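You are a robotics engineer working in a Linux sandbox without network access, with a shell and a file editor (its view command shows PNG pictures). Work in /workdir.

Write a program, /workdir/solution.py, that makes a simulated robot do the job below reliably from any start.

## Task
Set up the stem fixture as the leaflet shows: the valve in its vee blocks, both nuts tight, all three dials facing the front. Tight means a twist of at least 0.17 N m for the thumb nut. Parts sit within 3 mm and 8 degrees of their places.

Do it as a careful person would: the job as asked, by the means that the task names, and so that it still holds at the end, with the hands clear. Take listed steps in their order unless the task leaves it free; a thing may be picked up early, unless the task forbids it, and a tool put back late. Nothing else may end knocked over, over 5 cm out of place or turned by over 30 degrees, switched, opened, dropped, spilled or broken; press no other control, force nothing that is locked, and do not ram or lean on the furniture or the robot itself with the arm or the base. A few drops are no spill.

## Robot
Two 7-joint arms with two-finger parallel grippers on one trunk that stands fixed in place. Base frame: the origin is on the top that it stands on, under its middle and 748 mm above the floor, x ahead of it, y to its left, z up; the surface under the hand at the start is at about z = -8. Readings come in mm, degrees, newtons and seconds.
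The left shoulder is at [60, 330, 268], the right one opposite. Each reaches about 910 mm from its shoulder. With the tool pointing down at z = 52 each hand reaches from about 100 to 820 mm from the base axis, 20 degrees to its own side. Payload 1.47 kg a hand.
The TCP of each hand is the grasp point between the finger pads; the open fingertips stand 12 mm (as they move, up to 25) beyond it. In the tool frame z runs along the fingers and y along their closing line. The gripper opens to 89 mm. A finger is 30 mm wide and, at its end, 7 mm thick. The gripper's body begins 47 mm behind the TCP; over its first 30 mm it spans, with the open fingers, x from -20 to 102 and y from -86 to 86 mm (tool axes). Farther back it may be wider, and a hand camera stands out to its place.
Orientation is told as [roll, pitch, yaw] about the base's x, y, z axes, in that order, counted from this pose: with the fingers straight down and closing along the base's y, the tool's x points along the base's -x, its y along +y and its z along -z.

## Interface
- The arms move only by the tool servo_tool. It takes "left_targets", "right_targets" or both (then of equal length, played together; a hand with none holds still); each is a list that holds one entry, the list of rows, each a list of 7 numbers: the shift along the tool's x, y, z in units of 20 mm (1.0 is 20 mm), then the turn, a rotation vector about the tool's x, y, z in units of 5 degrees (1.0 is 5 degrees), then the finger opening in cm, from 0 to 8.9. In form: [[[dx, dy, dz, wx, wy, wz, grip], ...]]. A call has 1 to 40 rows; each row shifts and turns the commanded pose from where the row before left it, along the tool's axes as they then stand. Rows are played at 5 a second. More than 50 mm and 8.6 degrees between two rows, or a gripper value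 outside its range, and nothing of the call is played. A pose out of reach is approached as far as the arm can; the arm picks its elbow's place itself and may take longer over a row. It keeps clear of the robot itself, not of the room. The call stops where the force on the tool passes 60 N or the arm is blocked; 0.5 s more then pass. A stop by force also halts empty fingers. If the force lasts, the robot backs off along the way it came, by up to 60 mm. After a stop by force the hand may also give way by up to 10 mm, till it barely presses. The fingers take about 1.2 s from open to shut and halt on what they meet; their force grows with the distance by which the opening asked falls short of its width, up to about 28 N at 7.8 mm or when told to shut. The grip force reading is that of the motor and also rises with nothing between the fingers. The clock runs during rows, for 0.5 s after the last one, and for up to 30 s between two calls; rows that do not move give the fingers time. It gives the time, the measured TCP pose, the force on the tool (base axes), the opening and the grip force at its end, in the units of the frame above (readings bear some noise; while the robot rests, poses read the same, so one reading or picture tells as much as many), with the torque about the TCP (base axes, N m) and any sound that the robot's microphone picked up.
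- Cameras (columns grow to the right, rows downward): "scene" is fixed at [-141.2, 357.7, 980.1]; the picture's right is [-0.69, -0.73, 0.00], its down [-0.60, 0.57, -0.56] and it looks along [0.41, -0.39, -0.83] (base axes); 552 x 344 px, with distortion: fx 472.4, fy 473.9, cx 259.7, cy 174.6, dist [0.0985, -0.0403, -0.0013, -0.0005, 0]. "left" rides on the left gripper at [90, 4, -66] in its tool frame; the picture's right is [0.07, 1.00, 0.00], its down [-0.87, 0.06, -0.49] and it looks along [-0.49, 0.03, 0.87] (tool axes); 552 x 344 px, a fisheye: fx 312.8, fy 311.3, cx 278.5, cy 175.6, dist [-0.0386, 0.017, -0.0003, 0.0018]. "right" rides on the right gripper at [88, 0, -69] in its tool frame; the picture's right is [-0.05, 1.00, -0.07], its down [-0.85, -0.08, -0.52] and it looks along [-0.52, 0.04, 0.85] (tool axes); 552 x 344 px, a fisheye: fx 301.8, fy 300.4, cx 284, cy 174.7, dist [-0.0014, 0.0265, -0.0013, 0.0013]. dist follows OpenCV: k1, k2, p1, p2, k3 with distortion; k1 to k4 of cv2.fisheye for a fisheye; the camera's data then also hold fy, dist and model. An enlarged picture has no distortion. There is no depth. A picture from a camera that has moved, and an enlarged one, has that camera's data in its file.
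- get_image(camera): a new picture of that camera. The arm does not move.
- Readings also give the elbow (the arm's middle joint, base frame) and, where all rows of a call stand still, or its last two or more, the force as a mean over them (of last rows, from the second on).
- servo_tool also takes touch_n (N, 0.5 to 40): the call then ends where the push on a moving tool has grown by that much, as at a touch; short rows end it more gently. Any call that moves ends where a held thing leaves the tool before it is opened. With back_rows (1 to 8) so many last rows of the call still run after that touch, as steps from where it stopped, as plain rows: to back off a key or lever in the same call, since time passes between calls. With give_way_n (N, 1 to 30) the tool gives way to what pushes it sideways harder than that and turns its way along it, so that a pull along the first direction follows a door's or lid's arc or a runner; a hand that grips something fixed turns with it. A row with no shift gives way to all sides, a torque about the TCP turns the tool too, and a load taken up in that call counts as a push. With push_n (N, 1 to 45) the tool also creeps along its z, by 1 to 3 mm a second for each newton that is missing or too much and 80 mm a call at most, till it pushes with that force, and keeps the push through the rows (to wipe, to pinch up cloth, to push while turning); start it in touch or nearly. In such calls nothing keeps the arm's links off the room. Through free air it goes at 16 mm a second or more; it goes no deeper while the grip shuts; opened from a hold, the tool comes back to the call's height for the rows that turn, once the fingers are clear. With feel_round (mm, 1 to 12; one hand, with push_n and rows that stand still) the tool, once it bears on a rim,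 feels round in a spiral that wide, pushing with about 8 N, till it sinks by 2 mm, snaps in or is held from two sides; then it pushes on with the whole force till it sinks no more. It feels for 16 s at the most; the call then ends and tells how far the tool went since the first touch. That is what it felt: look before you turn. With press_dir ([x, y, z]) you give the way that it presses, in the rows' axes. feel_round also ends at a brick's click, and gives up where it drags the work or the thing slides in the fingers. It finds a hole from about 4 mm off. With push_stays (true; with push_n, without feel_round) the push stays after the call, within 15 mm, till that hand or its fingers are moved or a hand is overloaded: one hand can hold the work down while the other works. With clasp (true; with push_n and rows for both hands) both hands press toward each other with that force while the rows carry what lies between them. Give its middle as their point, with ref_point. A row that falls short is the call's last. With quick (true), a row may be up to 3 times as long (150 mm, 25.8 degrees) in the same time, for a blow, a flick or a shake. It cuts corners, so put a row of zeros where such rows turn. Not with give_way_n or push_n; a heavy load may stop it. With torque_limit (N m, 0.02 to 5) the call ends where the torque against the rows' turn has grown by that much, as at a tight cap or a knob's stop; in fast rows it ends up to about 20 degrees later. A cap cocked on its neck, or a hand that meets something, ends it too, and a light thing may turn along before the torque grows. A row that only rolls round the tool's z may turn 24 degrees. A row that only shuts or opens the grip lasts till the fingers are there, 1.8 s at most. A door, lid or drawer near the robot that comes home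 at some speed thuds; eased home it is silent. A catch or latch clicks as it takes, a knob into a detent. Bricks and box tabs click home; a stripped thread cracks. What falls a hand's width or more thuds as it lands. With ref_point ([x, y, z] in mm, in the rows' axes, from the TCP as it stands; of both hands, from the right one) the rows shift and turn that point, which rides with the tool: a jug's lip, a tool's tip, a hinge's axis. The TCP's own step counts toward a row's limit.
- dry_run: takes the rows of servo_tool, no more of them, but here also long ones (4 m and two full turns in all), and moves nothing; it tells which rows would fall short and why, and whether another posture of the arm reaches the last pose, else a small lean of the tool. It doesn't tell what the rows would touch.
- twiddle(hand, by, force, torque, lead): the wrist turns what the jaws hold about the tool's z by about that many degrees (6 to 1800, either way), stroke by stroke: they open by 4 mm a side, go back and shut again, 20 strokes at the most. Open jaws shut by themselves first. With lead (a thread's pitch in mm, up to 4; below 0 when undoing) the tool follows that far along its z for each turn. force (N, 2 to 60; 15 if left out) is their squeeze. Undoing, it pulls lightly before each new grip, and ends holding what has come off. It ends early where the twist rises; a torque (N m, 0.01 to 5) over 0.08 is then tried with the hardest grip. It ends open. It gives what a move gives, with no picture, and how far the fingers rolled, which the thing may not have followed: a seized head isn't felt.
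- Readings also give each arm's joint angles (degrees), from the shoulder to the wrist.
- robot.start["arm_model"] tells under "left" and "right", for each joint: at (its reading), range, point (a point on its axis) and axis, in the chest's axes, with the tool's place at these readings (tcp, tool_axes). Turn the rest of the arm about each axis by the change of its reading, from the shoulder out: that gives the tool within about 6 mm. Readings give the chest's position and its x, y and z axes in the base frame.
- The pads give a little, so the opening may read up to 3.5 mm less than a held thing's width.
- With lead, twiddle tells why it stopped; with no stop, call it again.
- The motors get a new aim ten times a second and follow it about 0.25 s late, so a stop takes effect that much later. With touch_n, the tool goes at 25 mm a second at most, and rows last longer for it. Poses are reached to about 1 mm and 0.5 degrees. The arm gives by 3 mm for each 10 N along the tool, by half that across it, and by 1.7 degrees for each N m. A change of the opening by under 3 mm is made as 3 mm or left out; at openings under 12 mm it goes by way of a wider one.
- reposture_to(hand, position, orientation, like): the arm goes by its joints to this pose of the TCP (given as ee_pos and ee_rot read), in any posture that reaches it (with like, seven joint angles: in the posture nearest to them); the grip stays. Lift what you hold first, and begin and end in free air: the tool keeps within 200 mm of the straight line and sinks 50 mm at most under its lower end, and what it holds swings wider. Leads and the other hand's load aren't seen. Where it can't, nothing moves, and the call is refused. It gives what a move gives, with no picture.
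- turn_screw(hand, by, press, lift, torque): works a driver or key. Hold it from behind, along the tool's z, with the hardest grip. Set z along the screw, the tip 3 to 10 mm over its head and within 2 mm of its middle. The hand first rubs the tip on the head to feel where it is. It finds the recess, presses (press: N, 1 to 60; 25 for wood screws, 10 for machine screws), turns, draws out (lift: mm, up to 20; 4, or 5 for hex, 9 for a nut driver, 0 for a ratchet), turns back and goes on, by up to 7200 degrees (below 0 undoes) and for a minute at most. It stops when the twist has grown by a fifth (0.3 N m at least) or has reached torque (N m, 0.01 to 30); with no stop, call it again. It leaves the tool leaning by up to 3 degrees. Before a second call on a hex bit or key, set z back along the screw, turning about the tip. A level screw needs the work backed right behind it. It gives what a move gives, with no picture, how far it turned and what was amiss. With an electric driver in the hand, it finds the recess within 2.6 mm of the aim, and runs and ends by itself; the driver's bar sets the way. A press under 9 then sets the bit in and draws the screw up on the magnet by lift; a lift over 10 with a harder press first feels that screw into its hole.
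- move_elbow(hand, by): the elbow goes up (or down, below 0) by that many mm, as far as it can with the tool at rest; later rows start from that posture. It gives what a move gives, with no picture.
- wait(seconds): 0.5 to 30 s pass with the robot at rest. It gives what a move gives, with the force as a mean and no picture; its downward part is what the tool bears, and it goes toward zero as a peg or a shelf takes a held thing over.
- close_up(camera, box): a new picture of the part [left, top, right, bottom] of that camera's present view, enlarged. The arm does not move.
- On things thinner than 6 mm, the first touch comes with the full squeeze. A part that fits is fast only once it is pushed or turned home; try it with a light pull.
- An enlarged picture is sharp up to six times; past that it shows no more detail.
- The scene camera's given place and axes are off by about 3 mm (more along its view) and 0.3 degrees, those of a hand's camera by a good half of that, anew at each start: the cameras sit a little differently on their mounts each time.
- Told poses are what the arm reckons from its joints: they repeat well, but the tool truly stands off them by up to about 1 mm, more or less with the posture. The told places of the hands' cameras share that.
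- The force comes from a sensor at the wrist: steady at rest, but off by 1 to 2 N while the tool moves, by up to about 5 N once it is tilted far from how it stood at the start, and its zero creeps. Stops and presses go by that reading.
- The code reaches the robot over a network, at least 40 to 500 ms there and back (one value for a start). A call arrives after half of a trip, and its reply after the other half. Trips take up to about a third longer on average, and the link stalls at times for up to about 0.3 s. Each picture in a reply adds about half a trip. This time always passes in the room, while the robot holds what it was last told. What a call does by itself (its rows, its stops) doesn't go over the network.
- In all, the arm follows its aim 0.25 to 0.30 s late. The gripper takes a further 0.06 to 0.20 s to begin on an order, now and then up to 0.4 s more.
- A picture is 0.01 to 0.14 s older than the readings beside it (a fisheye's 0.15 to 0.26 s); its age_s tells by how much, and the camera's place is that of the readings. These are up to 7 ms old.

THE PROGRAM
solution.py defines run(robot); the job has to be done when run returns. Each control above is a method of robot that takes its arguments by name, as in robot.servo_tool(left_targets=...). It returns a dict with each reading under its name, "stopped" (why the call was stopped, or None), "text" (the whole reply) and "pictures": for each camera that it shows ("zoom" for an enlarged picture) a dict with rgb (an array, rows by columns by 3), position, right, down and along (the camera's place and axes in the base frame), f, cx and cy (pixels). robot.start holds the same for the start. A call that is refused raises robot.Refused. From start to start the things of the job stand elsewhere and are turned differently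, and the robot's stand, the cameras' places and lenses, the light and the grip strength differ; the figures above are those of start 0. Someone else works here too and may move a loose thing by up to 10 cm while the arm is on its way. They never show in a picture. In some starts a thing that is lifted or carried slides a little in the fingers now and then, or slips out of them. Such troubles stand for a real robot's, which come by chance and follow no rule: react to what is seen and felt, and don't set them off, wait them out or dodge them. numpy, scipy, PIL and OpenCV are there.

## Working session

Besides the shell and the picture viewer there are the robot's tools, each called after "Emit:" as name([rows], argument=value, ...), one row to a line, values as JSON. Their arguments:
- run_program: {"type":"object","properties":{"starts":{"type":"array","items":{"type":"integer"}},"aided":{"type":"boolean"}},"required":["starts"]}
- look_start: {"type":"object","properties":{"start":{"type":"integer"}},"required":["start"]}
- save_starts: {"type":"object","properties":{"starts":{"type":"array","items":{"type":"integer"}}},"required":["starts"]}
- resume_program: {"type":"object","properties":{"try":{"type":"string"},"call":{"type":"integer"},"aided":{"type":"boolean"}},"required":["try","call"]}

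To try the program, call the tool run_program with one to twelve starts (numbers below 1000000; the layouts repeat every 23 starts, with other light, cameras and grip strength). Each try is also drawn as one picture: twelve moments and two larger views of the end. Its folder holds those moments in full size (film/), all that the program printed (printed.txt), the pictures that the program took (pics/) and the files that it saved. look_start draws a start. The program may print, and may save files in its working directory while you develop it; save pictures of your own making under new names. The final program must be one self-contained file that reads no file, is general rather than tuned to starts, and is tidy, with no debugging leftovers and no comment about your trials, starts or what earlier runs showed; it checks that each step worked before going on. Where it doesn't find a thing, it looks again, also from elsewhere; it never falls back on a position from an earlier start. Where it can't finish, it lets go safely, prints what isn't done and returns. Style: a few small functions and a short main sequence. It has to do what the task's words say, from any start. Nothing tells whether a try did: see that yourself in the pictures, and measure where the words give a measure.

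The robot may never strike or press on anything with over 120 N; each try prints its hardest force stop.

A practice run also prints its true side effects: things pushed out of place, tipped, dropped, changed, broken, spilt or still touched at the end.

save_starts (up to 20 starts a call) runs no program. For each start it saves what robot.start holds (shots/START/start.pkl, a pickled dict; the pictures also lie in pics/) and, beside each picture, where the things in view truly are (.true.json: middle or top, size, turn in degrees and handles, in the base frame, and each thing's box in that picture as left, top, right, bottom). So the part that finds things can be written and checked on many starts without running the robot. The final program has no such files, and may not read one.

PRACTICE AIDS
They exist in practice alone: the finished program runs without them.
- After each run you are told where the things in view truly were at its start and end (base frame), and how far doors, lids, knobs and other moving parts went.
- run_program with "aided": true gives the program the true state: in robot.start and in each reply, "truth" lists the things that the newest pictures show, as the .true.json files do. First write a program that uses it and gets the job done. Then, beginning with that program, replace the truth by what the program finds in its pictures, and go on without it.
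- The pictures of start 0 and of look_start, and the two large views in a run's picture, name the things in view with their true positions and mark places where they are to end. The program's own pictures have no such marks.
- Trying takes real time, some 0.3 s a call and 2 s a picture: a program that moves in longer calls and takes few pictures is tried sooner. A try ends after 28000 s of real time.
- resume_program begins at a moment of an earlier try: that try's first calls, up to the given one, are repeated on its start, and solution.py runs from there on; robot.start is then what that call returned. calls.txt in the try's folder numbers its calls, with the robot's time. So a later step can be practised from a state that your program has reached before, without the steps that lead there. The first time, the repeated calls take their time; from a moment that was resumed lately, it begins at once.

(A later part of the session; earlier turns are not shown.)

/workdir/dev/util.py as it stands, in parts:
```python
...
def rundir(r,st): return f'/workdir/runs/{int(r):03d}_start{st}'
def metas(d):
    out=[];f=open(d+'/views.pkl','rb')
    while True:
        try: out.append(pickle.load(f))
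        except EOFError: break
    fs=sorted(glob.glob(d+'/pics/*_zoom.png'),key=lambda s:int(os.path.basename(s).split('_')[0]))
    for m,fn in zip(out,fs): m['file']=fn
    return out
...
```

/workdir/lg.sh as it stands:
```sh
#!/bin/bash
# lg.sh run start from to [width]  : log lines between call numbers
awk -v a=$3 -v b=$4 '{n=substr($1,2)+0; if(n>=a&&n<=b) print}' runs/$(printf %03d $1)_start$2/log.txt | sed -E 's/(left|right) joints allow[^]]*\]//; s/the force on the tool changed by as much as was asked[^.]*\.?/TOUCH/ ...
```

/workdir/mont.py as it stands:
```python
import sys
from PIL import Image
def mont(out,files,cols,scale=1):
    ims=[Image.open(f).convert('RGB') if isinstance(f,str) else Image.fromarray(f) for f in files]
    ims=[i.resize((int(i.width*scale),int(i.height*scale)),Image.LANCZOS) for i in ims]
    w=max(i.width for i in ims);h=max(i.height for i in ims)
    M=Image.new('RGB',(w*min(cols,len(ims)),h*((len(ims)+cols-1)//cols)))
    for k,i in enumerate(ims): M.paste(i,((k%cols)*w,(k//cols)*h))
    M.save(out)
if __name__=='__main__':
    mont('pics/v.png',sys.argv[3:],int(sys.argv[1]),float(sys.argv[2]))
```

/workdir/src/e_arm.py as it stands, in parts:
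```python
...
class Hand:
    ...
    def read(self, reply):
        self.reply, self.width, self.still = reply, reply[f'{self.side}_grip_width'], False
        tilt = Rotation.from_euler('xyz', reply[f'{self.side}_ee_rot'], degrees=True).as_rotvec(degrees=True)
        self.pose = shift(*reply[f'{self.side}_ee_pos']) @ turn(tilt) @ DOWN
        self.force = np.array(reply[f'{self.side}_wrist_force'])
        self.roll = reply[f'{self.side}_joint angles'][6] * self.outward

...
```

```bash
cd /workdir && ./lg.sh 10 0 205 330 330
```

```text
[206] . l 10 [282.5 -339.3 146.7] [0 20 100] F [0. -1.3 -0.7] w 88.0 
[208] pic 46 left [289.4 -400.8 18.7] 90 f 585
[208] track [(289.4 -400.8 18.7|x-145 z91/108) [v46] [8 8 8 10 10 10] 10] -> [0.49 (290.0 -401.9 24.2|x-173 z90/108)]
[208] confirm [valve(290.0 -401.9 24.2|x-173 z90/108) [v46]] -> None
[208] examine [valve(290.0 -401.9 24.2|x-173 z90/108)] -> [v46]
[208] plan_move [valve(290.0 -401.9 24.2|x-173 z90/108) <(24, 4, 4)> <(24,)> False] -> [1.45 valve(290.0 -401.9 24.2|x-173 z90/108) right 5.99 (292.7 -407.5 43.8|x108 z177/-173) (318.8 -56.2 57.7|x92 z180/-94)]
[210] . l 40 [234.8 605.8 315.2] [-2 1 164] F [0.3 -0.4 -0.3] w 88.0 
[211] . l 4 [156.7 602.9 326.3] [0 0 170] F [0.1 -0.4 -0.6] w 88.0 
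[213] . r 18 [292.6 -406.6 93.2] [-3 0 -72] F [0.2 0.3 -0.3] w 88.3 
[215] pic 47 right [290. -401.9 24.2] 90 f 443
[215] track [(290.0 -401.9 24.2|x-173 z90/108) [v46 v47] [8 8 8 10 10 10] 10] -> [0.51 (290.1 -401.9 23.8|x179 z89/108)]
[215] confirm [valve(290.1 -401.9 23.8|x179 z89/108) [v46 v47]] -> None
[217] . r 1 [292.7 -406.7 93.5] [-3 0 -72] F [0. 0.2 -0.2] w 14.4 
[218] . r 1 [295.6 -407.4 88.6] [-3 1 -72] F [0. 0.2 0. ] w 14.4 
[219] . r 1 [296.2 -406.8 88.5] [-4 1 -72] F [0. 0. -0.2] w 14.4 
[220] . r 1 [294.5 -406.4 88.3] [-3 1 -73] F [0.2 0. -0.3] w 14.4 
[221] . r 2 {'touch_n': 5} [293.6 -408. 43.6] [-3 1 -72] F [0.1 -0.1 -0.3] w 14.4 
[222] . r 1 [293.6 -407.9 43.6] [-3 1 -72] F [0.6 0.3 -0.3] w 7.2 
[223] . r 3 [293.8 -408.1 63.9] [-3 1 -72] F [-0.3 -0.4 -0.6] w 7.2 
[225] . r 15 [319.4 -56.9 98.2] [0 0 -88] F [0.2 -0.2 -0.8] w 7.2 
[227] pic 48 right [318.8 -50.5 64.8] 85 f 379
[227] refine in_hand 0.46 shift [-0.1 -1.1 -1. ] turn [-0.9 -0. -0.4]
[227] refine in_hand 0.46 shift [-0.1 -1.1 -1. ] turn [-0.9 -0. -0.4]
[227] refine in_hand 0.29 shift [-0.1 -0.8 -0.5] turn [3.6 0.1 -0. ]
[227] refine in_hand 0.22 shift [0.1 -0.7 -1.9] turn [3.3 0.3 -0.7]
[227] refine in_hand 0.46 shift [-0.1 -1.7 1. ] turn [-0.4 -0. -0.5]
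[227] refine in_hand 0.35 shift [-0.1 1.2 1.7] turn [0.5 -0.1 -0.4]
[227] refine in_hand 0.25 shift [-0.2 0.8 -2.1] turn [-0.7 0.1 -0.5]
[227] refine in_hand 0.35 shift [-0.2 1.4 -1.2] turn [-0.4 -0. -0.5]
[227] refine in_hand 0.39 shift [-0. -0. -0.1] turn [1.7 -0. -0.2]
[227] refine in_hand 0.16 shift [-0.2 0.3 -2. ] turn [0.4 0.2 -0.6]
[227] refine in_hand 0.46 shift [-0.3 2.1 0. ] turn [0.2 0. -0.6]
[227] refine in_hand 0.45 shift [-0. -1.5 -1.3] turn [1.8 -0.1 -0.6]
[227] refine in_hand 0.19 shift [-0.2 -0.2 -1.1] turn [1.7 0.2 -0.7]
[227] refine in_hand 0.36 shift [-0.1 -0.4 -1.3] turn [3.6 0.1 -0.5]
[227] refine in_hand 0.32 shift [0. -0.2 1.6] turn [-0.8 -0. 0.1]
[227] refine in_hand 0.31 shift [-0. 0.6 -1.9] turn [-1.3 0.1 -0.5]
[227] refine in_hand 0.33 shift [-0.2 -0. -0.4] turn [1. 0. -0.5]
[227] refine in_hand 0.32 shift [0.1 -1.4 0.3] turn [-1. -0.1 -0.4]
[227] refine in_hand 0.35 shift [-0. -1.3 -0.3] turn [-2.8 0. -0.4]
[227] in_hand [[1.45 valve(318.9 -51.7 77.5|x-86 z91/91) right 5.99 (293.1 -407.6 43.3|x108 z177/179) (318.8 -56.2 57.7|x92 z180/-94)] v48 (6.3 -0.3 20.0|x-166 z90/0)] -> (5.3 -0.5 21.0|x-177 z89/1)
[227] refine drift_of 0.32 shift [0.2 0. 0.1] turn [0. 0. 0.1]
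[227] drift_of [plate(318.7 -55.9 -4.0|x-88 z0/86) v48] -> (0.4 -0.2 0.2|x-0 z0/-49)
[228] . r 1 [319. -55.2 98.3] [0 1 -87] F [0.3 -0.3 -0.5] w 7.2 
[229] . r 1 [320.3 -56.1 98.1] [0 1 -88] F [0. 0. -0.4] w 7.2 
[230] . r 1 [319.9 -56.2 99.2] [0 1 -87] F [0.1 0.1 -0.8] w 7.2 
[231] . r 2 {'touch_n': 4} [319.4 -56. 62.5] [0 1 -88] F [0.1 -0.3 0.7] w 7.2 @2 TOUCH
[232] . r 3 {'push_n': 10, 'feel_round': 3, 'press_dir': [-0.02, -0.0, 1.0]} [315.7 -54.3 64.1] [2 1 -88] F [0.4 0.1 -0.5] w 7.2 the right tool went since the first touch: [-3.5, 1.2, 1.7] @3 it sank and bears again, or is held from two sides; the commanded pose is now the measured one
[232] lower [right (319.6 -56.1 59.0|x92 z179/90)] -> False
[233] . r 4 [315.2 -54.5 99.9] [2 1 -88] F [0.1 0.3 -0.9] w 7.2 
[235] pic 49 right [316.3 -49.3 65.4] 85 f 385
[235] refine in_hand 0.48 shift [0. -0.5 -0.3] turn [1. 0. -0.3]
[235] refine in_hand 0.48 shift [0. -0.5 -0.3] turn [1. 0. -0.3]
[235] refine in_hand 0.35 shift [0.2 -1.6 -0.6] turn [1.6 0.2 0.5]
[235] refine in_hand 0.28 shift [0.2 -2. -1.8] turn [-2.9 -0. -0.4]
[235] refine in_hand 0.46 shift [0.1 -1.2 0.9] turn [1.7 0.1 -0.1]
[235] refine in_hand 0.37 shift [-0.1 1. -0. ] turn [-2.4 0.1 0.7]
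[235] refine in_hand 0.42 shift [0.1 -0.1 -0.6] turn [-4.8 -0.2 -0.3]
[235] refine in_hand 0.40 shift [0. 1.8 -1.8] turn [1.8 0.1 -0.1]
[235] refine in_hand 0.38 shift [0.3 0.1 0.6] turn [2.6 0.2 0.4]
[235] refine in_hand 0.17 shift [-0. -1.5 -1. ] turn [0.4 0. -0.1]
[235] refine in_hand 0.40 shift [-0. 1. 0.1] turn [-0.8 -0. -0.2]
[235] refine in_hand 0.37 shift [0.2 -0.6 0.1] turn [0. -0. -0.2]
[235] refine in_hand 0.29 shift [0. 1.2 -0.6] turn [-2.1 -0. -0.3]
[235] refine in_hand 0.32 shift [0.2 -0.1 0.8] turn [-2. -0.1 0. ]
[235] refine in_hand 0.33 shift [0.3 -0.2 1.3] turn [1.8 0.2 0.5]
[235] refine in_hand 0.38 shift [0.1 0.1 -0.6] turn [-3.4 -0. -0.6]
[235] refine in_hand 0.31 shift [0.2 -1.5 0.6] turn [-2.5 -0.1 -0. ]
[235] refine in_hand 0.31 shift [0.1 -0.5 -0.2] turn [1.3 0.1 0.4]
[235] refine in_hand 0.39 shift [0.1 0.8 -0.4] turn [-0.6 0. -0.2]
[235] in_hand [[1.45 valve(315.2 -49.2 78.4|x37 z89/92) right 5.99 (293.1 -407.6 43.3|x108 z177/179) (318.8 -56.2 57.7|x92 z180/-94)] v49 (5.3 -0.5 21.0|x-177 z89/1)] -> (4.8 -0.5 21.3|x-160 z90/1)
[235] refine drift_of 0.29 shift [0.3 0.1 0.1] turn [0. 0. 0.1]
[235] drift_of [plate(318.7 -55.9 -4.0|x-88 z0/86) v49] -> (0.4 0.6 0.1|x-0 z0/-50)
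[236] . r 1 [320.4 -54.2 99.7] [0 0 -88] F [0. 0.3 -0.4] w 7.2 
[237] . r 1 [319.8 -54.9 99.6] [0 0 -87] F [0.2 0.3 -0.5] w 7.2 
[238] . r 1 [319.5 -55.1 99.2] [0 0 -88] F [0.4 0.1 -0.8] w 7.2 
[239] . r 2 {'touch_n': 4} [319.2 -53.9 62.4] [0 0 -88] F [0.1 -0.2 0.4] w 7.2 @2 TOUCH
[240] . r 3 {'push_n': 10, 'feel_round': 3, 'press_dir': [-0.01, 0.0, 1.0]} [319.5 -56.6 62.1] [0 0 -88] F [0. 0.9 0.3] w 7.2 the right tool went since the first touch: [0.2, -2.9, -0.2] @3 it sank and bears again, or is held from two sides; the commanded pose is now the measured one
[240] lower [right (319.6 -54.5 59.4|x93 z180/73)] -> False
[241] . r 4 [319.3 -56.9 99.3] [0 0 -88] F [0.4 0.2 -0.6] w 7.2 
[243] pic 50 right [318.7 -51.4 64.7] 85 f 383
[243] refine in_hand 0.49 shift [-0. -0.1 -0.4] turn [0.4 0. 0.4]
[243] refine in_hand 0.49 shift [-0. -0.1 -0.4] turn [0.4 0. 0.4]
[243] refine in_hand 0.31 shift [-0.1 -1.4 -1.1] turn [1.1 0.1 0.2]
[243] refine in_hand 0.22 shift [0. -0.5 -1.3] turn [2.1 0.1 -0.1]
[243] refine in_hand 0.48 shift [-0.1 -1.2 -0.8] turn [1.6 0. 0.4]
[243] refine in_hand 0.31 shift [-0. -0.5 0.5] turn [1.4 0.1 0.1]
[243] refine in_hand 0.35 shift [-0.1 -0.5 -1. ] turn [-4.9 -0.2 0.3]
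[243] refine in_hand 0.40 shift [-0.2 2.3 -2. ] turn [1.5 0. 0.4]
[243] refine in_hand 0.41 shift [-0.1 0.1 -0.5] turn [1.3 0.1 0.2]
[243] refine in_hand 0.18 shift [-0.2 -0.4 -1.4] turn [-0.8 0. -0.1]
[243] refine in_hand 0.41 shift [-0.1 1.1 0.2] turn [-1.7 -0. 0.4]
[243] refine in_hand 0.46 shift [0. -1.4 -1.1] turn [1.8 0.1 0.1]
[243] refine in_hand 0.20 shift [-0.1 -1. -0.6] turn [1. -0. 0.1]
[243] refine in_hand 0.35 shift [0. -2.4 -1.7] turn [2.6 0.1 0.4]
[243] refine in_hand 0.33 shift [-0.1 0.4 0.6] turn [4. 0.2 0.3]
[243] refine in_hand 0.35 shift [-0.1 -0.4 -1. ] turn [-2.8 -0.1 -0. ]
[243] refine in_hand 0.30 shift [-0.1 0.9 0. ] turn [0.4 0. 0.4]
[243] refine in_hand 0.33 shift [0.1 -0.1 -0.8] turn [0.3 0. 0.2]
[243] refine in_hand 0.38 shift [-0. -1.1 -1.4] turn [-1.7 -0.1 0.4]
[243] in_hand [[1.45 valve(318.8 -52.0 77.5|x88 z89/91) right 5.99 (293.1 -407.6 43.3|x108 z177/179) (318.8 -56.2 57.7|x92 z180/-94)] v50 (4.8 -0.5 21.3|x-160 z90/1)] -> (4.6 -0.5 21.7|x-14 z90/1)
[243] refine drift_of 0.31 shift [0.2 0. 0.1] turn [0. 0. 0.1]
[243] drift_of [plate(318.7 -55.9 -4.0|x-88 z0/86) v50] -> (0.2 -0.2 0.2|x0 z0/-54)
[244] . r 1 [319.6 -54.8 100.5] [0 0 -88] F [0.4 -0.1 -0.8] w 7.2 
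[245] . r 1 [319.4 -55.2 99.2] [0 0 -88] F [0.6 0.1 -0.7] w 7.2 
[246] . r 2 {'touch_n': 4} [319.5 -54. 62.5] [0 0 -88] F [0.4 0.3 0.3] w 7.2 @2 TOUCH
[247] . r 3 {'push_n': 10, 'feel_round': 3, 'press_dir': [0.0, -0.0, 1.0]} [317.1 -57.2 63.5] [0 1 -87] F [0.5 1.3 0.5] w 7.2 the right tool went since the first touch: [-2.4, -3.1, 1.4] @3 it sank and bears again, or is held from two sides; the commanded pose is now the measured one
[247] lower [right (319.5 -55.0 59.9|x92 z180/-74)] -> False
[248] . r 4 [316.8 -57.4 99.5] [0 1 -87] F [0.1 0.2 -0.7] w 7.2 
[248] MISHAP the valve does not go home
[250] . r 15 [294.4 -406.7 73.4] [-3 1 -72] F [0.4 0.4 -0.6] w 7.2 
[251] . r 1 {'touch_n': 3} [293.8 -408.1 43.3] [-3 1 -72] F [2.2 0.2 1.3] w 7.2 
[252] . r 1 [293. -407.7 42.8] [-3 1 -72] F [0.6 -0.1 -0.1] w 15.1 
[253] . r 3 [292.5 -407.6 97.9] [-3 1 -72] F [0.3 0.1 -0.1] w 15.1 
[255] . r 10 [308.8 -370.6 333.7] [-2 4 -100] F [0.1 0.2 -0.1] w 88.0 
[257] pic 51 right [290.1 -401.9 -4. ] 240 f 432
[258] pic 52 right [288.9 -405. 14.3] 95 f 1124
[258] track [(288.9 -405.0 14.3|x-66 z94/108) [v52] [8 8 8 10 10 10] 25] -> [0.61 (288.6 -404.3 15.0|x-65 z96/109)]
[259] pic 53 right [386.2 -311. 14. ] 72 f 1330
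[259] note_small [v53 [386.2 -311. 14. ]] -> None
[259] plan_move [valve(288.6 -404.3 15.0|x-65 z96/109) <(24, 4, 4)> <(24,)> False] -> [1.75 valve(288.6 -404.3 15.0|x-65 z96/109) right 5.99 (295.0 -406.1 36.9|x-71 z165/-140) (318.8 -56.2 60.2|x-88 z180/-94)]
[261] . r 9 [276.5 -443.1 148.2] [-11 7 -142] F [0.3 0.2 -0.3] w 88.0 
[263] pic 54 right [288.6 -404.3 15. ] 90 f 595
[263] track [(288.6 -404.3 15.0|x-65 z96/109) [v54] [8 8 8 10 10 10] 10] -> [0.56 (289.9 -403.1 20.8|x-132 z90/107)]
[263] confirm [valve(289.9 -403.1 20.8|x-132 z90/107) [v54]] -> None
[263] examine [valve(289.9 -403.1 20.8|x-132 z90/107)] -> [v54]
[263] plan_move [valve(289.9 -403.1 20.8|x-132 z90/107) <(24, 4, 4)> <(24,)> False] -> [1.59 valve(289.9 -403.1 20.8|x-132 z90/107) right 5.99 (291.9 -408.6 40.5|x-73 z179/-132) (318.8 -56.2 57.7|x-88 z180/-94)]
[265] . r 20 [292.1 -408.2 90. ] [1 0 107] F [0.5 0.1 -0.1] w 88.0 
[267] pic 55 right [289.9 -403.1 20.8] 90 f 460
[267] track [(289.9 -403.1 20.8|x-132 z90/107) [v54 v55] [8 8 8 10 10 10] 10] -> [0.50 (290.4 -402.4 23.3|x-135 z91/108)]
[267] confirm [valve(290.4 -402.4 23.3|x-135 z91/108) [v54 v55]] -> None
[269] . r 1 [292.3 -408.3 90.2] [1 0 107] F [0.5 0.2 -0.1] w 15.1 
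[270] . r 1 [294.1 -406.1 84.9] [2 1 107] F [0.3 0.3 -0.1] w 15.1 
[271] . r 1 [294.2 -407.7 86.1] [2 1 107] F [0.6 0.2 -0.2] w 15.1 
[272] . r 1 [294.7 -406.6 84.9] [2 1 108] F [0.3 0.2 0. ] w 15.1 
[273] . r 2 {'touch_n': 5} [292.5 -407.5 43.2] [3 1 107] F [0.7 0.5 0. ] w 15.1 
[274] . r 1 [292.8 -407.9 43.2] [2 1 107] F [1.8 0.4 0.5] w 7.6 
[275] . r 3 [292.8 -407.8 63.3] [3 1 107] F [0.4 0.2 -0.7] w 7.6 
[277] . r 14 [316.8 -56.4 99.4] [0 0 92] F [0.4 0. -0.3] w 7.6 
[279] pic 56 right [317.3 -50.1 65.8] 85 f 404
[279] refine in_hand 0.42 shift [0.2 0.1 -0.5] turn [-0. -0. -0.4]
[279] refine in_hand 0.42 shift [0.2 0.1 -0.5] turn [-0. -0. -0.4]
[279] refine in_hand 0.42 shift [0.2 -0. -1.3] turn [-2.7 0. -0.5]
[279] refine in_hand 0.28 shift [0.1 -1. -2.3] turn [1.1 -0.1 -0.4]
[279] refine in_hand 0.39 shift [0.1 0.4 0.3] turn [1. 0. -0.5]
[279] refine in_hand 0.40 shift [0.1 1.5 0.3] turn [-1.1 0.1 -0.6]
[279] refine in_hand 0.37 shift [0. 0.2 -0.5] turn [3.3 0. -0.3]
[279] refine in_hand 0.40 shift [0.1 0.5 -0.6] turn [-1.8 -0.1 -0.4]
[279] refine in_hand 0.40 shift [0.2 -0.2 -0.2] turn [-1.5 0.1 -0.5]
[279] refine in_hand 0.28 shift [0.1 -0. -0.9] turn [-1.5 -0.1 -0.1]
[279] refine in_hand 0.44 shift [0.1 -0.1 0.8] turn [1.8 0.1 -0.5]
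[279] refine in_hand 0.42 shift [0.1 -1.7 -0.9] turn [1. 0.2 -0.7]
[279] refine in_hand 0.34 shift [0. -0.7 -1.6] turn [2.4 0. -0.2]
[279] refine in_hand 0.38 shift [0.1 1. 0.3] turn [0.6 0. -0.4]
[279] refine in_hand 0.40 shift [0.2 0.7 0.5] turn [1.5 0.2 -0.6]
[279] refine in_hand 0.30 shift [-0. 1.1 -0.5] turn [0.7 -0.1 -0.6]
[279] refine in_hand 0.31 shift [0.1 -0.2 0.2] turn [0.2 0. -0.5]
[279] refine in_hand 0.35 shift [0.2 -1. -0.1] turn [0.6 0.1 -0.4]
[279] refine in_hand 0.28 shift [0. -0.1 -0.9] turn [1. -0. -0.4]
[279] in_hand [[1.59 valve(316.7 -46.4 75.6|x95 z88/92) right 5.99 (292.8 -407.5 43.1|x-72 z178/-135) (318.8 -56.2 57.7|x-88 z180/-94)] v56 (-6.5 -0.2 19.7|x-128 z90/180)] -> (-10.4 -0.4 23.9|x-172 z92/-180)
[279] refine drift_of 0.35 shift [-1. -0. -0.] turn [0. 0. -0.]
[279] drift_of [plate(318.7 -55.9 -4.0|x-88 z0/86) v56] -> (-0.1 2.7 -0.1|x-0 z0/-114)
[280] . r 1 [318.8 -59.3 100.1] [0 2 91] F [-0.1 0.5 -0.2] w 7.6 
[281] . r 1 [317.9 -59.8 98.5] [0 2 92] F [0.3 0.5 -0.6] w 7.6 
[282] . r 1 [318.4 -60. 99.6] [0 2 92] F [0.6 0.4 -0.6] w 7.6 
[283] . r 2 {'touch_n': 4} [318.1 -59.8 72.4] [0 2 92] F [0.4 0.1 -0.9] w 7.6 @2 TOUCH
[284] . r 3 {'push_n': 10, 'feel_round': 3, 'press_dir': [-0.04, -0.01, 1.0]} [318.8 -58.4 60.1] [1 -3 92] F [1.1 -0.2 0.1] w 7.2 the right tool went since the first touch: [0.0, -0.1, -10.8] @3 it sank and bears again, or is held from two sides; the commanded pose is now the measured one
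[284] lower [right (318.1 -59.5 62.2|x-88 z178/-97)] -> True
[285] . r 1 [318.8 -58.3 60. ] [1 -3 92] F [0.5 0. -0.1] w 15.1 
[286] . r 3 [317.6 -58.2 115.9] [1 -4 92] F [0.6 0.3 -0.2] w 15.1 
[287] . r 1 [318. -58.4 115.6] [1 -4 92] F [0.3 0.2 -0.4] w 87.6 
[289] pic 57 right [318.4 -46.6 36.9] 90 f 487
[289] refine fit_once 0.46 shift [0.3 0.1 -0.4] turn [-3.4 -0.1 -0.1]
[289] fit_once [valve (318.6 -50.3 38.0|x86 z90/92)] -> True cpu 3.2
[289] plan_move [pillar(188.0 172.3 20.8|x1 z0/130) <(48, 4, 4)> <(48,)> False] -> [1.48 pillar(188.0 172.3 20.8|x1 z0/130) right 18.36 (190.5 182.0 33.8|x76 z180/-50) (310.2 57.2 48.9|x122 z180/-94)]
[289] plan_move [pillar(271.9 159.2 20.8|x0 z0/80) <(48, 4, 4)> <(48,)> False] -> [1.49 pillar(271.9 159.2 20.8|x0 z0/80) right 18.36 (276.8 167.9 33.8|x60 z180/-100) (310.2 57.2 48.9|x122 z180/-94)]
[289] examine [pillar(188.0 172.3 20.8|x1 z0/130)] -> []
[289] plan_move [pillar(188.0 172.3 20.8|x1 z0/130) <(48, 4, 4)> <(48,)> False] -> [1.48 pillar(188.0 172.3 20.8|x1 z0/130) right 18.36 (190.5 182.0 33.8|x76 z180/-50) (310.2 57.2 48.9|x122 z180/-94)]
[291] . r 28 [190.6 182.1 90.4] [0 0 -104] F [0.4 0.2 -0.1] w 87.6 
[293] pic 58 right [188. 172.3 20.8] 51 f 870
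[293] track [(188.0 172.3 20.8|x1 z0/130) [v58] [8 8 0.30 0.01 0.01 8] 10] -> [0.72 (189.0 172.4 20.7|x-4 z0/78)]
[293] confirm [pillar(189.0 172.4 20.7|x-4 z0/78) [v58]] -> None
[295] . r 1 [190.8 182. 90.4] [0 0 -104] F [0.3 0.5 -0.2] w 27.6 
[296] . r 1 [192.7 181.9 85.1] [0 0 -109] F [0.6 0.2 0.1] w 27.6 
[297] . r 1 [192.2 182.1 85.2] [0 0 -109] F [0.2 0.2 -0.2] w 27.6 
[298] . r 2 {'touch_n': 5} [191.9 181.6 33.2] [0 0 -108] F [0.2 0.2 -0.3] w 27.6 
[299] . r 1 [192.2 181.6 33.2] [0 0 -108] F [0.5 0.3 -0.3] w 18.8 
[300] . r 3 [192.7 181.4 54.1] [0 0 -108] F [0.6 0.1 -0.5] w 18.8 
[302] . r 11 [310.2 56.3 140.5] [0 0 -58] F [0.8 -0.2 -0.3] w 18.8 
[304] pic 59 right [315.4 48.3 97.3] 70 f 524
[304] refine in_hand 0.65 shift [0.7 -0. -1.1] turn [-0.2 -0.1 -0. ]
[304] in_hand [[1.48 pillar(315.9 48.4 127.1|x47 z0/-75) right 18.36 (192.2 181.8 33.7|x71 z180/-102) (310.2 57.2 48.9|x122 z180/-94)] v59 (-9.7 -0.2 12.5|x75 z180/104)] -> (-10.1 0.4 13.7|x75 z180/71)
[304] refine drift_of 0.56 shift [-0.4 0.1 0. ] turn [0. 0. 0.1]
[304] drift_of [plate(318.7 -55.9 -4.0|x-88 z0/86) v59] -> (-0.0 0.3 0.0|x-0 z0/-82)
[305] . r 1 [309.6 57.4 140.8] [1 0 -58] F [0.4 0.2 -0.3] w 18.8 
[306] . r 3 {'touch_n': 4} [309.9 57.1 52.2] [0 0 -58] F [0.6 0.2 0.9] w 18.8 @3 TOUCH
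[307] . r 3 {'push_n': 10, 'feel_round': 3, 'press_dir': [-0.0, -0.01, 1.0]} [309.4 58.8 51.8] [0 0 -58] F [0.5 -0.3 0.7] w 18.8 the right tool went since the first touch: [-0.4, 1.0, -0.1] @3 it sank and bears again, or is held from two sides; the commanded pose is now the measured one
[307] lower [right (309.8 57.2 49.7|x122 z180/51)] -> False
[308] . r 10 [309.6 58.4 142.1] [0 0 -58] F [1.2 0.1 -0.4] w 18.8 
[310] pic 60 right [315.4 49.5 97.6] 70 f 529
[310] refine in_hand 0.65 shift [-0. -0.2 -0.2] turn [0.4 -0.1 -0. ]
[310] in_hand [[1.48 pillar(315.3 49.6 128.1|x46 z0/162) right 18.36 (192.2 181.8 33.7|x71 z180/-102) (310.2 57.2 48.9|x122 z180/-94)] v60 (-10.1 0.4 13.7|x75 z180/71)] -> (-10.3 0.2 13.9|x75 z180/153)
[310] refine drift_of 0.56 shift [-0.6 -0. 0. ] turn [0. 0. 0.]
[310] drift_of [plate(318.7 -55.9 -4.0|x-88 z0/86) v60] -> (-0.2 0.2 0.1|x-0 z0/-68)
[311] . r 1 [309.7 58.2 141.8] [0 0 -58] F [0.7 0.1 -0.6] w 18.8 
[312] . r 1 [309.4 56.9 141.7] [0 0 -58] F [0.6 0.1 -0.8] w 18.8 
[313] . r 1 [310. 57.8 142.2] [0 0 -58] F [0.4 -0.3 -0.3] w 18.8 
[314] . r 3 {'touch_n': 4} [309.2 57.5 89.1] [0 0 -58] F [0.8 1. -0.5] w 18.8 @2 TOUCH
[315] . r 3 {'push_n': 10, 'feel_round': 3, 'press_dir': [0.01, -0.0, 1.0]} [309. 58.7 51.8] [0 -1 -58] F [0.3 -0.3 0.5] w 18.8 the right tool went since the first touch: [-0.4, 1.1, -0.1] @3 it sank and bears again, or is held from two sides; the commanded pose is now the measured one
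[315] lower [right (309.6 57.5 49.9|x122 z180/-31)] -> False
[316] . r 10 [309.1 58.9 141.4] [0 -1 -58] F [0.5 0.2 -0.1] w 18.8 
[318] pic 61 right [315.1 49.6 97.1] 70 f 529
[318] refine in_hand 0.65 shift [0.5 -0.3 0.2] turn [0.8 0.4 -0. ]
[318] in_hand [[1.48 pillar(315.3 49.8 127.8|x46 z0/-108) right 18.36 (192.2 181.8 33.7|x71 z180/-102) (310.2 57.2 48.9|x122 z180/-94)] v61 (-10.3 0.2 13.9|x75 z180/153)] -> (-10.8 0.5 13.7|x75 z179/-178)
[318] refine drift_of 0.57 shift [-0.3 -0.1 0. ] turn [0. 0. 0.1]
[318] drift_of [plate(318.7 -55.9 -4.0|x-88 z0/86) v61] -> (0.1 0.3 0.1|x-0 z0/-80)
[319] . r 1 [309.9 58.3 142.3] [0 -1 -58] F [0.3 0.4 -0.3] w 18.8 
[320] . r 1 [309. 57.4 140.8] [0 -1 -58] F [0.3 0.3 -0.3] w 18.8 
[321] . r 1 [309.4 58.2 140.9] [0 -1 -58] F [0.1 0. -0.1] w 18.8 
[322] . r 3 {'touch_n': 4} [309.6 57.8 51.5] [0 -1 -58] F [0.5 0.7 0.8] w 18.8 @3 TOUCH
[323] . r 3 {'push_n': 10, 'feel_round': 3, 'press_dir': [0.02, -0.0, 1.0]} [309.2 58.5 52.9] [0 -1 -59] F [4.1 2.1 -2. ] w 18.8 the right tool went since the first touch: [-0.5, 0.6, 1.2]
[323] lower [right (309.4 57.9 49.6|x122 z179/-60)] -> False
[324] . r 9 [306.8 58.5 141.5] [-1 -1 -60] F [0.6 0.1 0.1] w 18.8 
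[324] MISHAP the pillar does not go home
[326] . r 10 [192.8 182.1 62.9] [0 0 -109] F [0.5 0.1 -0.2] w 18.8 
[327] . r 1 {'touch_n': 3} [193.1 182.3 34.3] [0 0 -109] F [0.4 0.3 -0.1] w 18.8 
[328] . r 1 [192.8 182.2 34.3] [0 0 -109] F [0.3 0.2 -0.1] w 27.6 
[329] . r 3 [192.5 182.6 89.3] [0 0 -109] F [0.6 -0.1 -0.1] w 27.6 
```

```bash
cd /workdir && ls runs/010_start0/ && cat runs/010_start0/printed.txt | cut -c1-1500; ./lg.sh 10 0 0 205 250 | grep -E "touch_n|touch_plate|measure_plate|lower|fit_once|in_hand \[" | grep -v "refine in_hand"
```

```text
calls.txt
film
film.png
log.txt
pics
printed.txt
solution.py
views.pkl
Not done: pillar
cpu 57 wall 1002 pics 90 MB 222
[54] measure_plate [] -> None cpu 1.8
[92] . r 3 {'touch_n': 6} [286.7 -57.2 39.9] [0 0 -88] F [0.5 0.3 0. ] w 0.0 
[93] . r 15 {'touch_n': 3} [287.3 -56.4 35.5] [0 0 -88] F [0. 0. 0.5] w 0.0 @6 TOUCH
[101] . l 3 {'touch_n': 6} [286.5 -37. 39.8] [0 0 -178] F [0.1 -0.1 0.2] w 0.0 
[102] . l 15 {'touch_n': 3} [286.4 -36.6 35.3] [0 0 -178] F [-0.2 0. 0.6] w 0.0 @7 TOUCH
[104] touch_plate [] -> None
[112] . l 2 {'touch_n': 5} [317.7 97. 37.8] [0 0 109] F [0. -0.1 0. ] w 48.4 
[118] in_hand [[1.56 vee block(316.6 -10.7 51.6|x92 z0/-73) left 39.12 (318.6 97.0 38.5|x-71 z180/88) (317.4 -13.1 53.9|x-88 z180/-94)] v35 (-0.2 -0.6 26.7|x-180 z180/180)] -> (-2.2 -0.2 28.6|x-180 z180/9)
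[122] . l 1 {'touch_n': 4} [317.6 -14. 57. ] [0 0 92] F [0.5 0.7 0.2] w 39.1 @1 TOUCH
[122] lower [left (317.2 -14.9 55.6|x-88 z180/-98)] -> True
[127] refine fit_once 0.84 shift [-0.5 -1.2 0.9] turn [0.8 -0.2 -0.1]
[127] fit_once [vee block (317.4 -13.1 26.9|x-88 z0/86)] -> True
[137] . l 2 {'touch_n': 5} [266.3 420.8 29.5] [0 -15 -97] F [0.2 -0.8 -0.3] w 47.5 
[143] in_hand [[1.93 vee block(320.5 -97.1 51.6|x-88 z1/-92) left 39.12 (266.3 421.3 29.6|x83 z165/-97) (320.2 -103.6 45.2|x-88 z165/92)] v38 (-0.0 -0.7 19.1|x-0 z165/-179)] -> (-1.1 -0.2 20.5|x-0 z165/-179)
[147] . l 1 {'touch_n': 4} [320.1 -105.1 48.6] [0 -15 92] F [0.3 0.7 0.6] w 39.1 @1 TOUCH
[147] lower [left (320.0 -104.9 46.8|x-88 z165/91)] -> True
[152] refine fit_once 0.83 shift [-0.4 -1. -0.1] turn [0.5 0. -0.2]
[152] fit_once [vee block (320.1 -98.7 26.9|x-88 z0/86)] -> True
[162] . l 2 {'touch_n': 5} [508.6 274.4 34.5] [0 0 -179] F [0.3 -0.3 0. ] w 27.6 
[168] in_hand [[1.02 end stop(316.4 24.7 68.1|x-73 z0/-101) left 18.86 (509.5 274.3 34.4|x1 z180/65) (316.3 22.9 49.8|x-73 z180/-94)] v41 (1.0 0.3 19.9|x0 z180/-135)] -> (-0.6 -0.1 22.0|x0 z180/-93)
[172] . l 2 {'touch_n': 4} [315.8 22.6 73. ] [0 0 107] F [0.6 -0.2 -0.5] w 18.4 @2 TOUCH
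[173] lower [left (314.9 22.5 51.7|x-73 z180/19)] -> True
[178] refine fit_once 0.68 shift [0.2 0.1 0.1] turn [1.5 0.5 0.5]
[178] fit_once [end stop (316.3 22.9 29.8|x-88 z0/86)] -> True cpu 1.1
[188] . l 2 {'touch_n': 5} [249.3 35.3 42.8] [0 0 135] F [0.3 -0.4 -0.2] w 28.1 
[194] in_hand [[1.86 end stop(321.2 -122.9 70.7|x-43 z1/-82) left 18.86 (249.5 34.6 42.5|x-45 z180/114) (321.2 -133.4 57.8|x-88 z180/-94)] v44 (-9.3 0.3 28.4|x-45 z180/76)] -> (-10.1 -0.1 29.9|x-45 z179/32)
[198] . l 2 {'touch_n': 4} [321.5 -133.4 61.9] [0 0 92] F [-0.2 -0.5 -0.1] w 18.4 @2 TOUCH
[199] lower [left (321.3 -133.3 60.0|x-88 z179/-120)] -> True
[204] refine fit_once 0.76 shift [-0.2 -0.1 -0. ] turn [-0.7 0.7 -0.1]
[204] fit_once [end stop (320.8 -123.4 29.8|x-88 z0/86)] -> True
```

```bash
cd /workdir && cat dev/util.py ev.py sv.py
```

```text
import glob,pickle,sys,numpy as np
np.set_printoptions(precision=2,suppress=True,linewidth=200)
sys.path.insert(0,'/workdir')
from mont import mont
for _f in sorted(glob.glob('/workdir/src/*.py')): exec(compile(open(_f).read(),_f,'exec'))
def raw_view(s,e=None):
    T=np.eye(4);T[:3]=np.c_[s['right'],s['down'],s['along'],s['position']]
    T[:3,:3]=Rotation.from_matrix(T[:3,:3]).as_matrix()
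    if e is not None: T=T@nudge(e)
    return View(np.dstack([s['rgb']/140,np.ones(s['rgb'].shape[:2])]).astype(np.float32),T,s['f'],(s['cx'],s['cy']),side=s.get('cam'))
def overlay(view,items=(),k=1,gain=(140,140,140),text=None):
    im=np.clip(view.image[...,:3]*gain,0,255).astype(np.uint8); im=cv2.resize(im,None,fx=k,fy=k,interpolation=cv2.INTER_CUBIC)
    for sh,T in items:
        _,px,n,l=drawing(sh,T,view); t=n[:,::-1]*[1,-1]*l[:,None]*.22
        for a,b in zip(px-t,px+t): cv2.line(im,tuple(np.int32(((a+.5)*k-.5)*16)),tuple(np.int32(((b+.5)*k-.5)*16)),(255,0,255),1,cv2.LINE_AA,4)
    if text: cv2.putText(im,text,(3,12),0,.42,(255,255,0),1,cv2.LINE_AA)
    return im
import os,time
def rundir(r,st): return f'/workdir/runs/{int(r):03d}_start{st}'
def metas(d):
    out=[];f=open(d+'/views.pkl','rb')
    while True:
        try: out.append(pickle.load(f))
        except EOFError: break
    fs=sorted(glob.glob(d+'/pics/*_zoom.png'),key=lambda s:int(os.path.basename(s).split('_')[0]))
    for m,fn in zip(out,fs): m['file']=fn
    return out
BODY=robot_body([(60,330,268),(60,-330,268)])
def load(m):
    rgb=cv2.imread(m['file'])[...,::-1]; mask=cv2.imdecode(m['mask'],0)
    v=View(np.dstack([rgb/m['colour'],mask]).astype(np.float32),m['pose'],m['focal'],m['centre'],[BODY],m['side']); v.n=m['n']; v.m=m
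    return v
def P(T):
    if T is None: return None
    return '(%.1f %.1f %.1f|x%.0f z%.0f/%.0f)' % (*T[:3, 3], bearing(T[:3, 0]), angle(T[:3, 2], Z), bearing(T[:3, 2]))
NAMES={'vee block':'vee block','end stop':'end stop','spacer pillar':'pillar','gauge bridge':'bridge','setting valve':'valve','gauge bush':'bush','dial gauge':'dial','thumb nut':'nut'}
def truth_of(ms):
    out={}
    for m in ms:
        for t in m['truth'] or []: out[(t['name'],tuple(t['centre']))]=dict(t,name=NAMES[t['name']])
    return list(out.values())
def things_of(m):
    return [BODY]+[Thing(n,shape_of(n,1.06 if n=='leaflet' else 1. if n=='wall' else m['scale']),T,f) for n,T,f in m['things'] if n!='robot']
def compare(things,tr,lim=3):
    o=[];used=set()
    for t in tr:
        c=np.array(t['centre']);cand=[x for x in things if x.name==t['name']]
        ctr=lambda x: x.middle
        x=min(cand,key=lambda x:norm(ctr(x)-c),default=None)
        if x is None or norm(ctr(x)-c)>25: o.append(f"MISS {t['name']}{c}t{t['tilt']:.0f}"); continue
        used.add(x); d=ctr(x)-c; dt=angle(x.pose[:3,2],Z)-t['tilt']
        if norm(d)>lim or (abs(dt)>6 and x.name!='valve'): o.append(f"{x.name}{c} d{d.round(1)} t{t['tilt']:.0f}{dt:+.0f}")
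    return o+[f"EXTRA {x.name}{P(x.pose)}" for x in things if x.name in COUNTS and x not in used]
exec(open('/workdir/dev/util.py').read())
for st in sys.argv[2:]:
    ms=metas(rundir(sys.argv[1],st)); print(st,'; '.join(compare(things_of(ms[-1]),truth_of(ms))))
# sv.py run start cols scale sel   (sel: python expr over m)
exec(open('/workdir/dev/util.py').read())
ims=[]
for st in sys.argv[2].split(','):
  ms=metas(rundir(sys.argv[1],st))
  for i,m in enumerate(ms):
    if eval(sys.argv[5],dict(m)):
        v=load(m); nx=ms[min(i+1,len(ms)-1)]
        im=overlay(v,[(t.shape,t.pose) for t in things_of(nx) if t.name not in('robot','wall')] if len(sys.argv)<7 else [],gain=(100,130,105))
        im=cv2.resize(im,None,fx=float(sys.argv[4]),fy=float(sys.argv[4]),interpolation=cv2.INTER_AREA); cv2.putText(im,f"{st}:{i}",(3,12),0,.45,(255,255,0),1,cv2.LINE_AA); ims.append(im)
mont('pics/v.png',ims,int(sys.argv[3]),1); print(len(ims))
```

```bash
cd /workdir && cat > /tmp/a.py <<'E'
exec(open('/workdir/dev/util.py').read())
for st in (0,2):
    ms=metas(rundir(10,st))
    seen=set()
    for m in ms:
        for t in m['truth'] or []:
            k=(t['name'],tuple(np.round(np.array(t['centre'])/2)))
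            if k not in seen: seen.add(k); print(st,m['call'],t['name'],t['centre'],t.get('size'),round(t['tilt']),'floor %.1f'%m['floor'],m['scale'])
E
python3 /tmp/a.py | cut -c1-150
```

```text
0 6 vee block [266.0, 415.0, 8.0] [19.0, 39.0, 32.0] 0 floor -8.0 1.0
0 6 end stop [509.0, 274.0, 11.0] [19.0, 19.0, 37.0] 0 floor -8.0 1.0
0 6 spacer pillar [273.0, 158.0, 17.0] [19.0, 18.0, 50.0] 0 floor -8.0 1.0
0 6 vee block [318.0, 98.0, 8.0] [19.0, 39.0, 32.0] 0 floor -8.0 1.0
0 6 end stop [242.0, 42.0, 11.0] [19.0, 19.0, 37.0] 0 floor -8.0 1.0
0 6 spacer pillar [189.0, 171.0, 17.0] [19.0, 18.0, 50.0] 0 floor -8.0 1.0
0 6 gauge bridge [443.0, 99.0, -2.0] [237.0, 30.0, 11.0] 0 floor -8.0 1.0
0 6 setting valve [291.0, -403.0, 20.0] [32.0, 32.0, 126.0] 90 floor -8.0 1.0
0 6 gauge bush [484.0, -202.0, 1.0] [21.0, 20.0, 19.0] 0 floor -8.0 1.0
0 6 dial gauge [378.0, -207.0, 6.0] [38.0, 18.0, 85.0] 75 floor -8.0 1.0
0 6 gauge bush [306.0, -226.0, 1.0] [21.0, 20.0, 19.0] 0 floor -8.0 1.0
0 6 dial gauge [208.0, -81.0, 1.0] [38.0, 18.0, 85.0] 90 floor -8.0 1.0
0 6 gauge bush [251.0, -157.0, 1.0] [21.0, 20.0, 19.0] 0 floor -8.0 1.0
0 6 dial gauge [382.0, -496.0, 8.0] [38.0, 18.0, 85.0] 90 floor -8.0 1.0
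0 6 thumb nut [223.0, 340.0, -1.0] [24.0, 23.0, 14.0] 0 floor -8.0 1.0
0 6 thumb nut [284.0, 237.0, -1.0] [24.0, 23.0, 14.0] 0 floor -8.0 1.0
0 118 vee block [317.0, -12.0, 50.0] [19.0, 39.0, 32.0] 0 floor -4.0 0.998
0 127 vee block [317.0, -13.0, 27.0] [19.0, 39.0, 32.0] 0 floor -4.0 0.998
0 143 vee block [320.0, -98.0, 50.0] [19.0, 39.0, 32.0] 0 floor -4.0 0.998
0 152 vee block [320.0, -99.0, 27.0] [19.0, 39.0, 32.0] 0 floor -4.0 0.998
0 168 end stop [317.0, 24.0, 66.0] [19.0, 19.0, 37.0] 0 floor -4.0 0.998
0 178 end stop [316.0, 23.0, 30.0] [19.0, 19.0, 37.0] 0 floor -4.0 0.998
0 194 end stop [321.0, -123.0, 68.0] [19.0, 19.0, 37.0] 0 floor -4.0 0.998
0 204 end stop [321.0, -123.0, 30.0] [19.0, 19.0, 37.0] 0 floor -4.0 0.998
0 227 setting valve [319.0, -52.0, 75.0] [32.0, 32.0, 126.0] 88 floor -4.0 0.998
0 235 setting valve [316.0, -50.0, 76.0] [32.0, 32.0, 126.0] 90 floor -4.0 0.998
0 243 vee block [318.0, -13.0, 27.0] [19.0, 39.0, 32.0] 0 floor -4.0 0.998
0 279 setting valve [316.0, -51.0, 77.0] [32.0, 32.0, 126.0] 91 floor -4.0 0.998
0 279 dial gauge [381.0, -496.0, 8.0] [38.0, 18.0, 85.0] 90 floor -4.0 0.998
0 289 setting valve [318.0, -51.0, 39.0] [32.0, 32.0, 126.0] 90 floor -4.0 0.998
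0 304 spacer pillar [316.0, 48.0, 125.0] [19.0, 18.0, 50.0] 0 floor -4.0 0.998
0 310 spacer pillar [315.0, 49.0, 126.0] [19.0, 18.0, 50.0] 0 floor -4.0 0.998
0 381 spacer pillar [273.0, 157.0, 17.0] [19.0, 18.0, 50.0] 0 floor -4.0 0.998
0 396 spacer pillar [315.0, 50.0, 125.0] [19.0, 18.0, 50.0] 0 floor -4.0 0.998
0 451 spacer pillar [274.0, 157.0, 17.0] [19.0, 18.0, 50.0] 0 floor -4.0 0.998
2 6 vee block [265.0, 102.0, 15.0] [20.0, 41.0, 33.0] 0 floor -8.0 1.0
2 6 end stop [443.0, -40.0, 17.0] [20.0, 20.0, 39.0] 0 floor -8.0 1.0
2 6 spacer pillar [353.0, 191.0, 24.0] [20.0, 19.0, 52.0] 0 floor -8.0 1.0
2 6 vee block [390.0, -44.0, 15.0] [20.0, 41.0, 33.0] 0 floor -8.0 1.0
2 6 end stop [162.0, 152.0, 17.0] [20.0, 20.0, 39.0] 0 floor -8.0 1.0
2 6 spacer pillar [133.0, 95.0, 24.0] [20.0, 19.0, 52.0] 0 floor -8.0 1.0
2 6 gauge bridge [483.0, 351.0, 4.0] [250.0, 31.0, 12.0] 0 floor -8.0 1.0
2 6 setting valve [233.0, -425.0, 27.0] [33.0, 33.0, 133.0] 90 floor -8.0 1.0
2 6 gauge bush [473.0, 13.0, 8.0] [22.0, 21.0, 20.0] 0 floor -8.0 1.0
2 6 dial gauge [442.0, -127.0, 7.0] [40.0, 19.0, 89.0] 90 floor -8.0 1.0
2 6 gauge bush [466.0, -435.0, 8.0] [22.0, 21.0, 20.0] 0 floor -8.0 1.0
2 6 dial gauge [450.0, -282.0, 7.0] [40.0, 19.0, 89.0] 90 floor -8.0 1.0
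2 6 gauge bush [339.0, -323.0, 16.0] [22.0, 21.0, 20.0] 0 floor -8.0 1.0
2 6 dial gauge [394.0, -255.0, 12.0] [40.0, 19.0, 89.0] 75 floor -8.0 1.0
2 6 thumb nut [234.0, 194.0, 5.0] [26.0, 24.0, 15.0] 0 floor -8.0 1.0
2 6 thumb nut [454.0, 140.0, 5.0] [26.0, 24.0, 15.0] 0 floor -8.0 1.0
2 207 vee block [308.0, 107.0, 8.0] [20.0, 41.0, 33.0] 90 floor 1.4 1.049
2 226 vee block [314.0, -60.0, 58.0] [20.0, 41.0, 33.0] 0 floor 1.4 1.049
2 255 vee block [311.0, -60.0, 59.0] [20.0, 41.0, 33.0] 0 floor 1.4 1.049
2 283 vee block [313.0, -62.0, 58.0] [20.0, 41.0, 33.0] 0 floor 1.4 1.049
2 291 vee block [308.0, -61.0, 56.0] [20.0, 41.0, 33.0] 1 floor 1.4 1.049
2 299 vee block [313.0, -61.0, 58.0] [20.0, 41.0, 33.0] 1 floor 1.4 1.049
2 314 vee block [391.0, -46.0, 15.0] [20.0, 41.0, 33.0] 0 floor 1.4 1.049
2 332 vee block [313.0, -63.0, 58.0] [20.0, 41.0, 33.0] 0 floor 1.4 1.049
2 340 vee block [314.0, -61.0, 55.0] [20.0, 41.0, 33.0] 0 floor 1.4 1.049
2 348 vee block [312.0, -61.0, 56.0] [20.0, 41.0, 33.0] 2 floor 1.4 1.049
2 382 vee block [310.0, -61.0, 58.0] [20.0, 41.0, 33.0] 0 floor 1.4 1.049
2 390 vee block [314.0, -61.0, 59.0] [20.0, 41.0, 33.0] 2 floor 1.4 1.049
2 398 vee block [310.0, -62.0, 54.0] [20.0, 41.0, 33.0] 1 floor 1.4 1.049
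```

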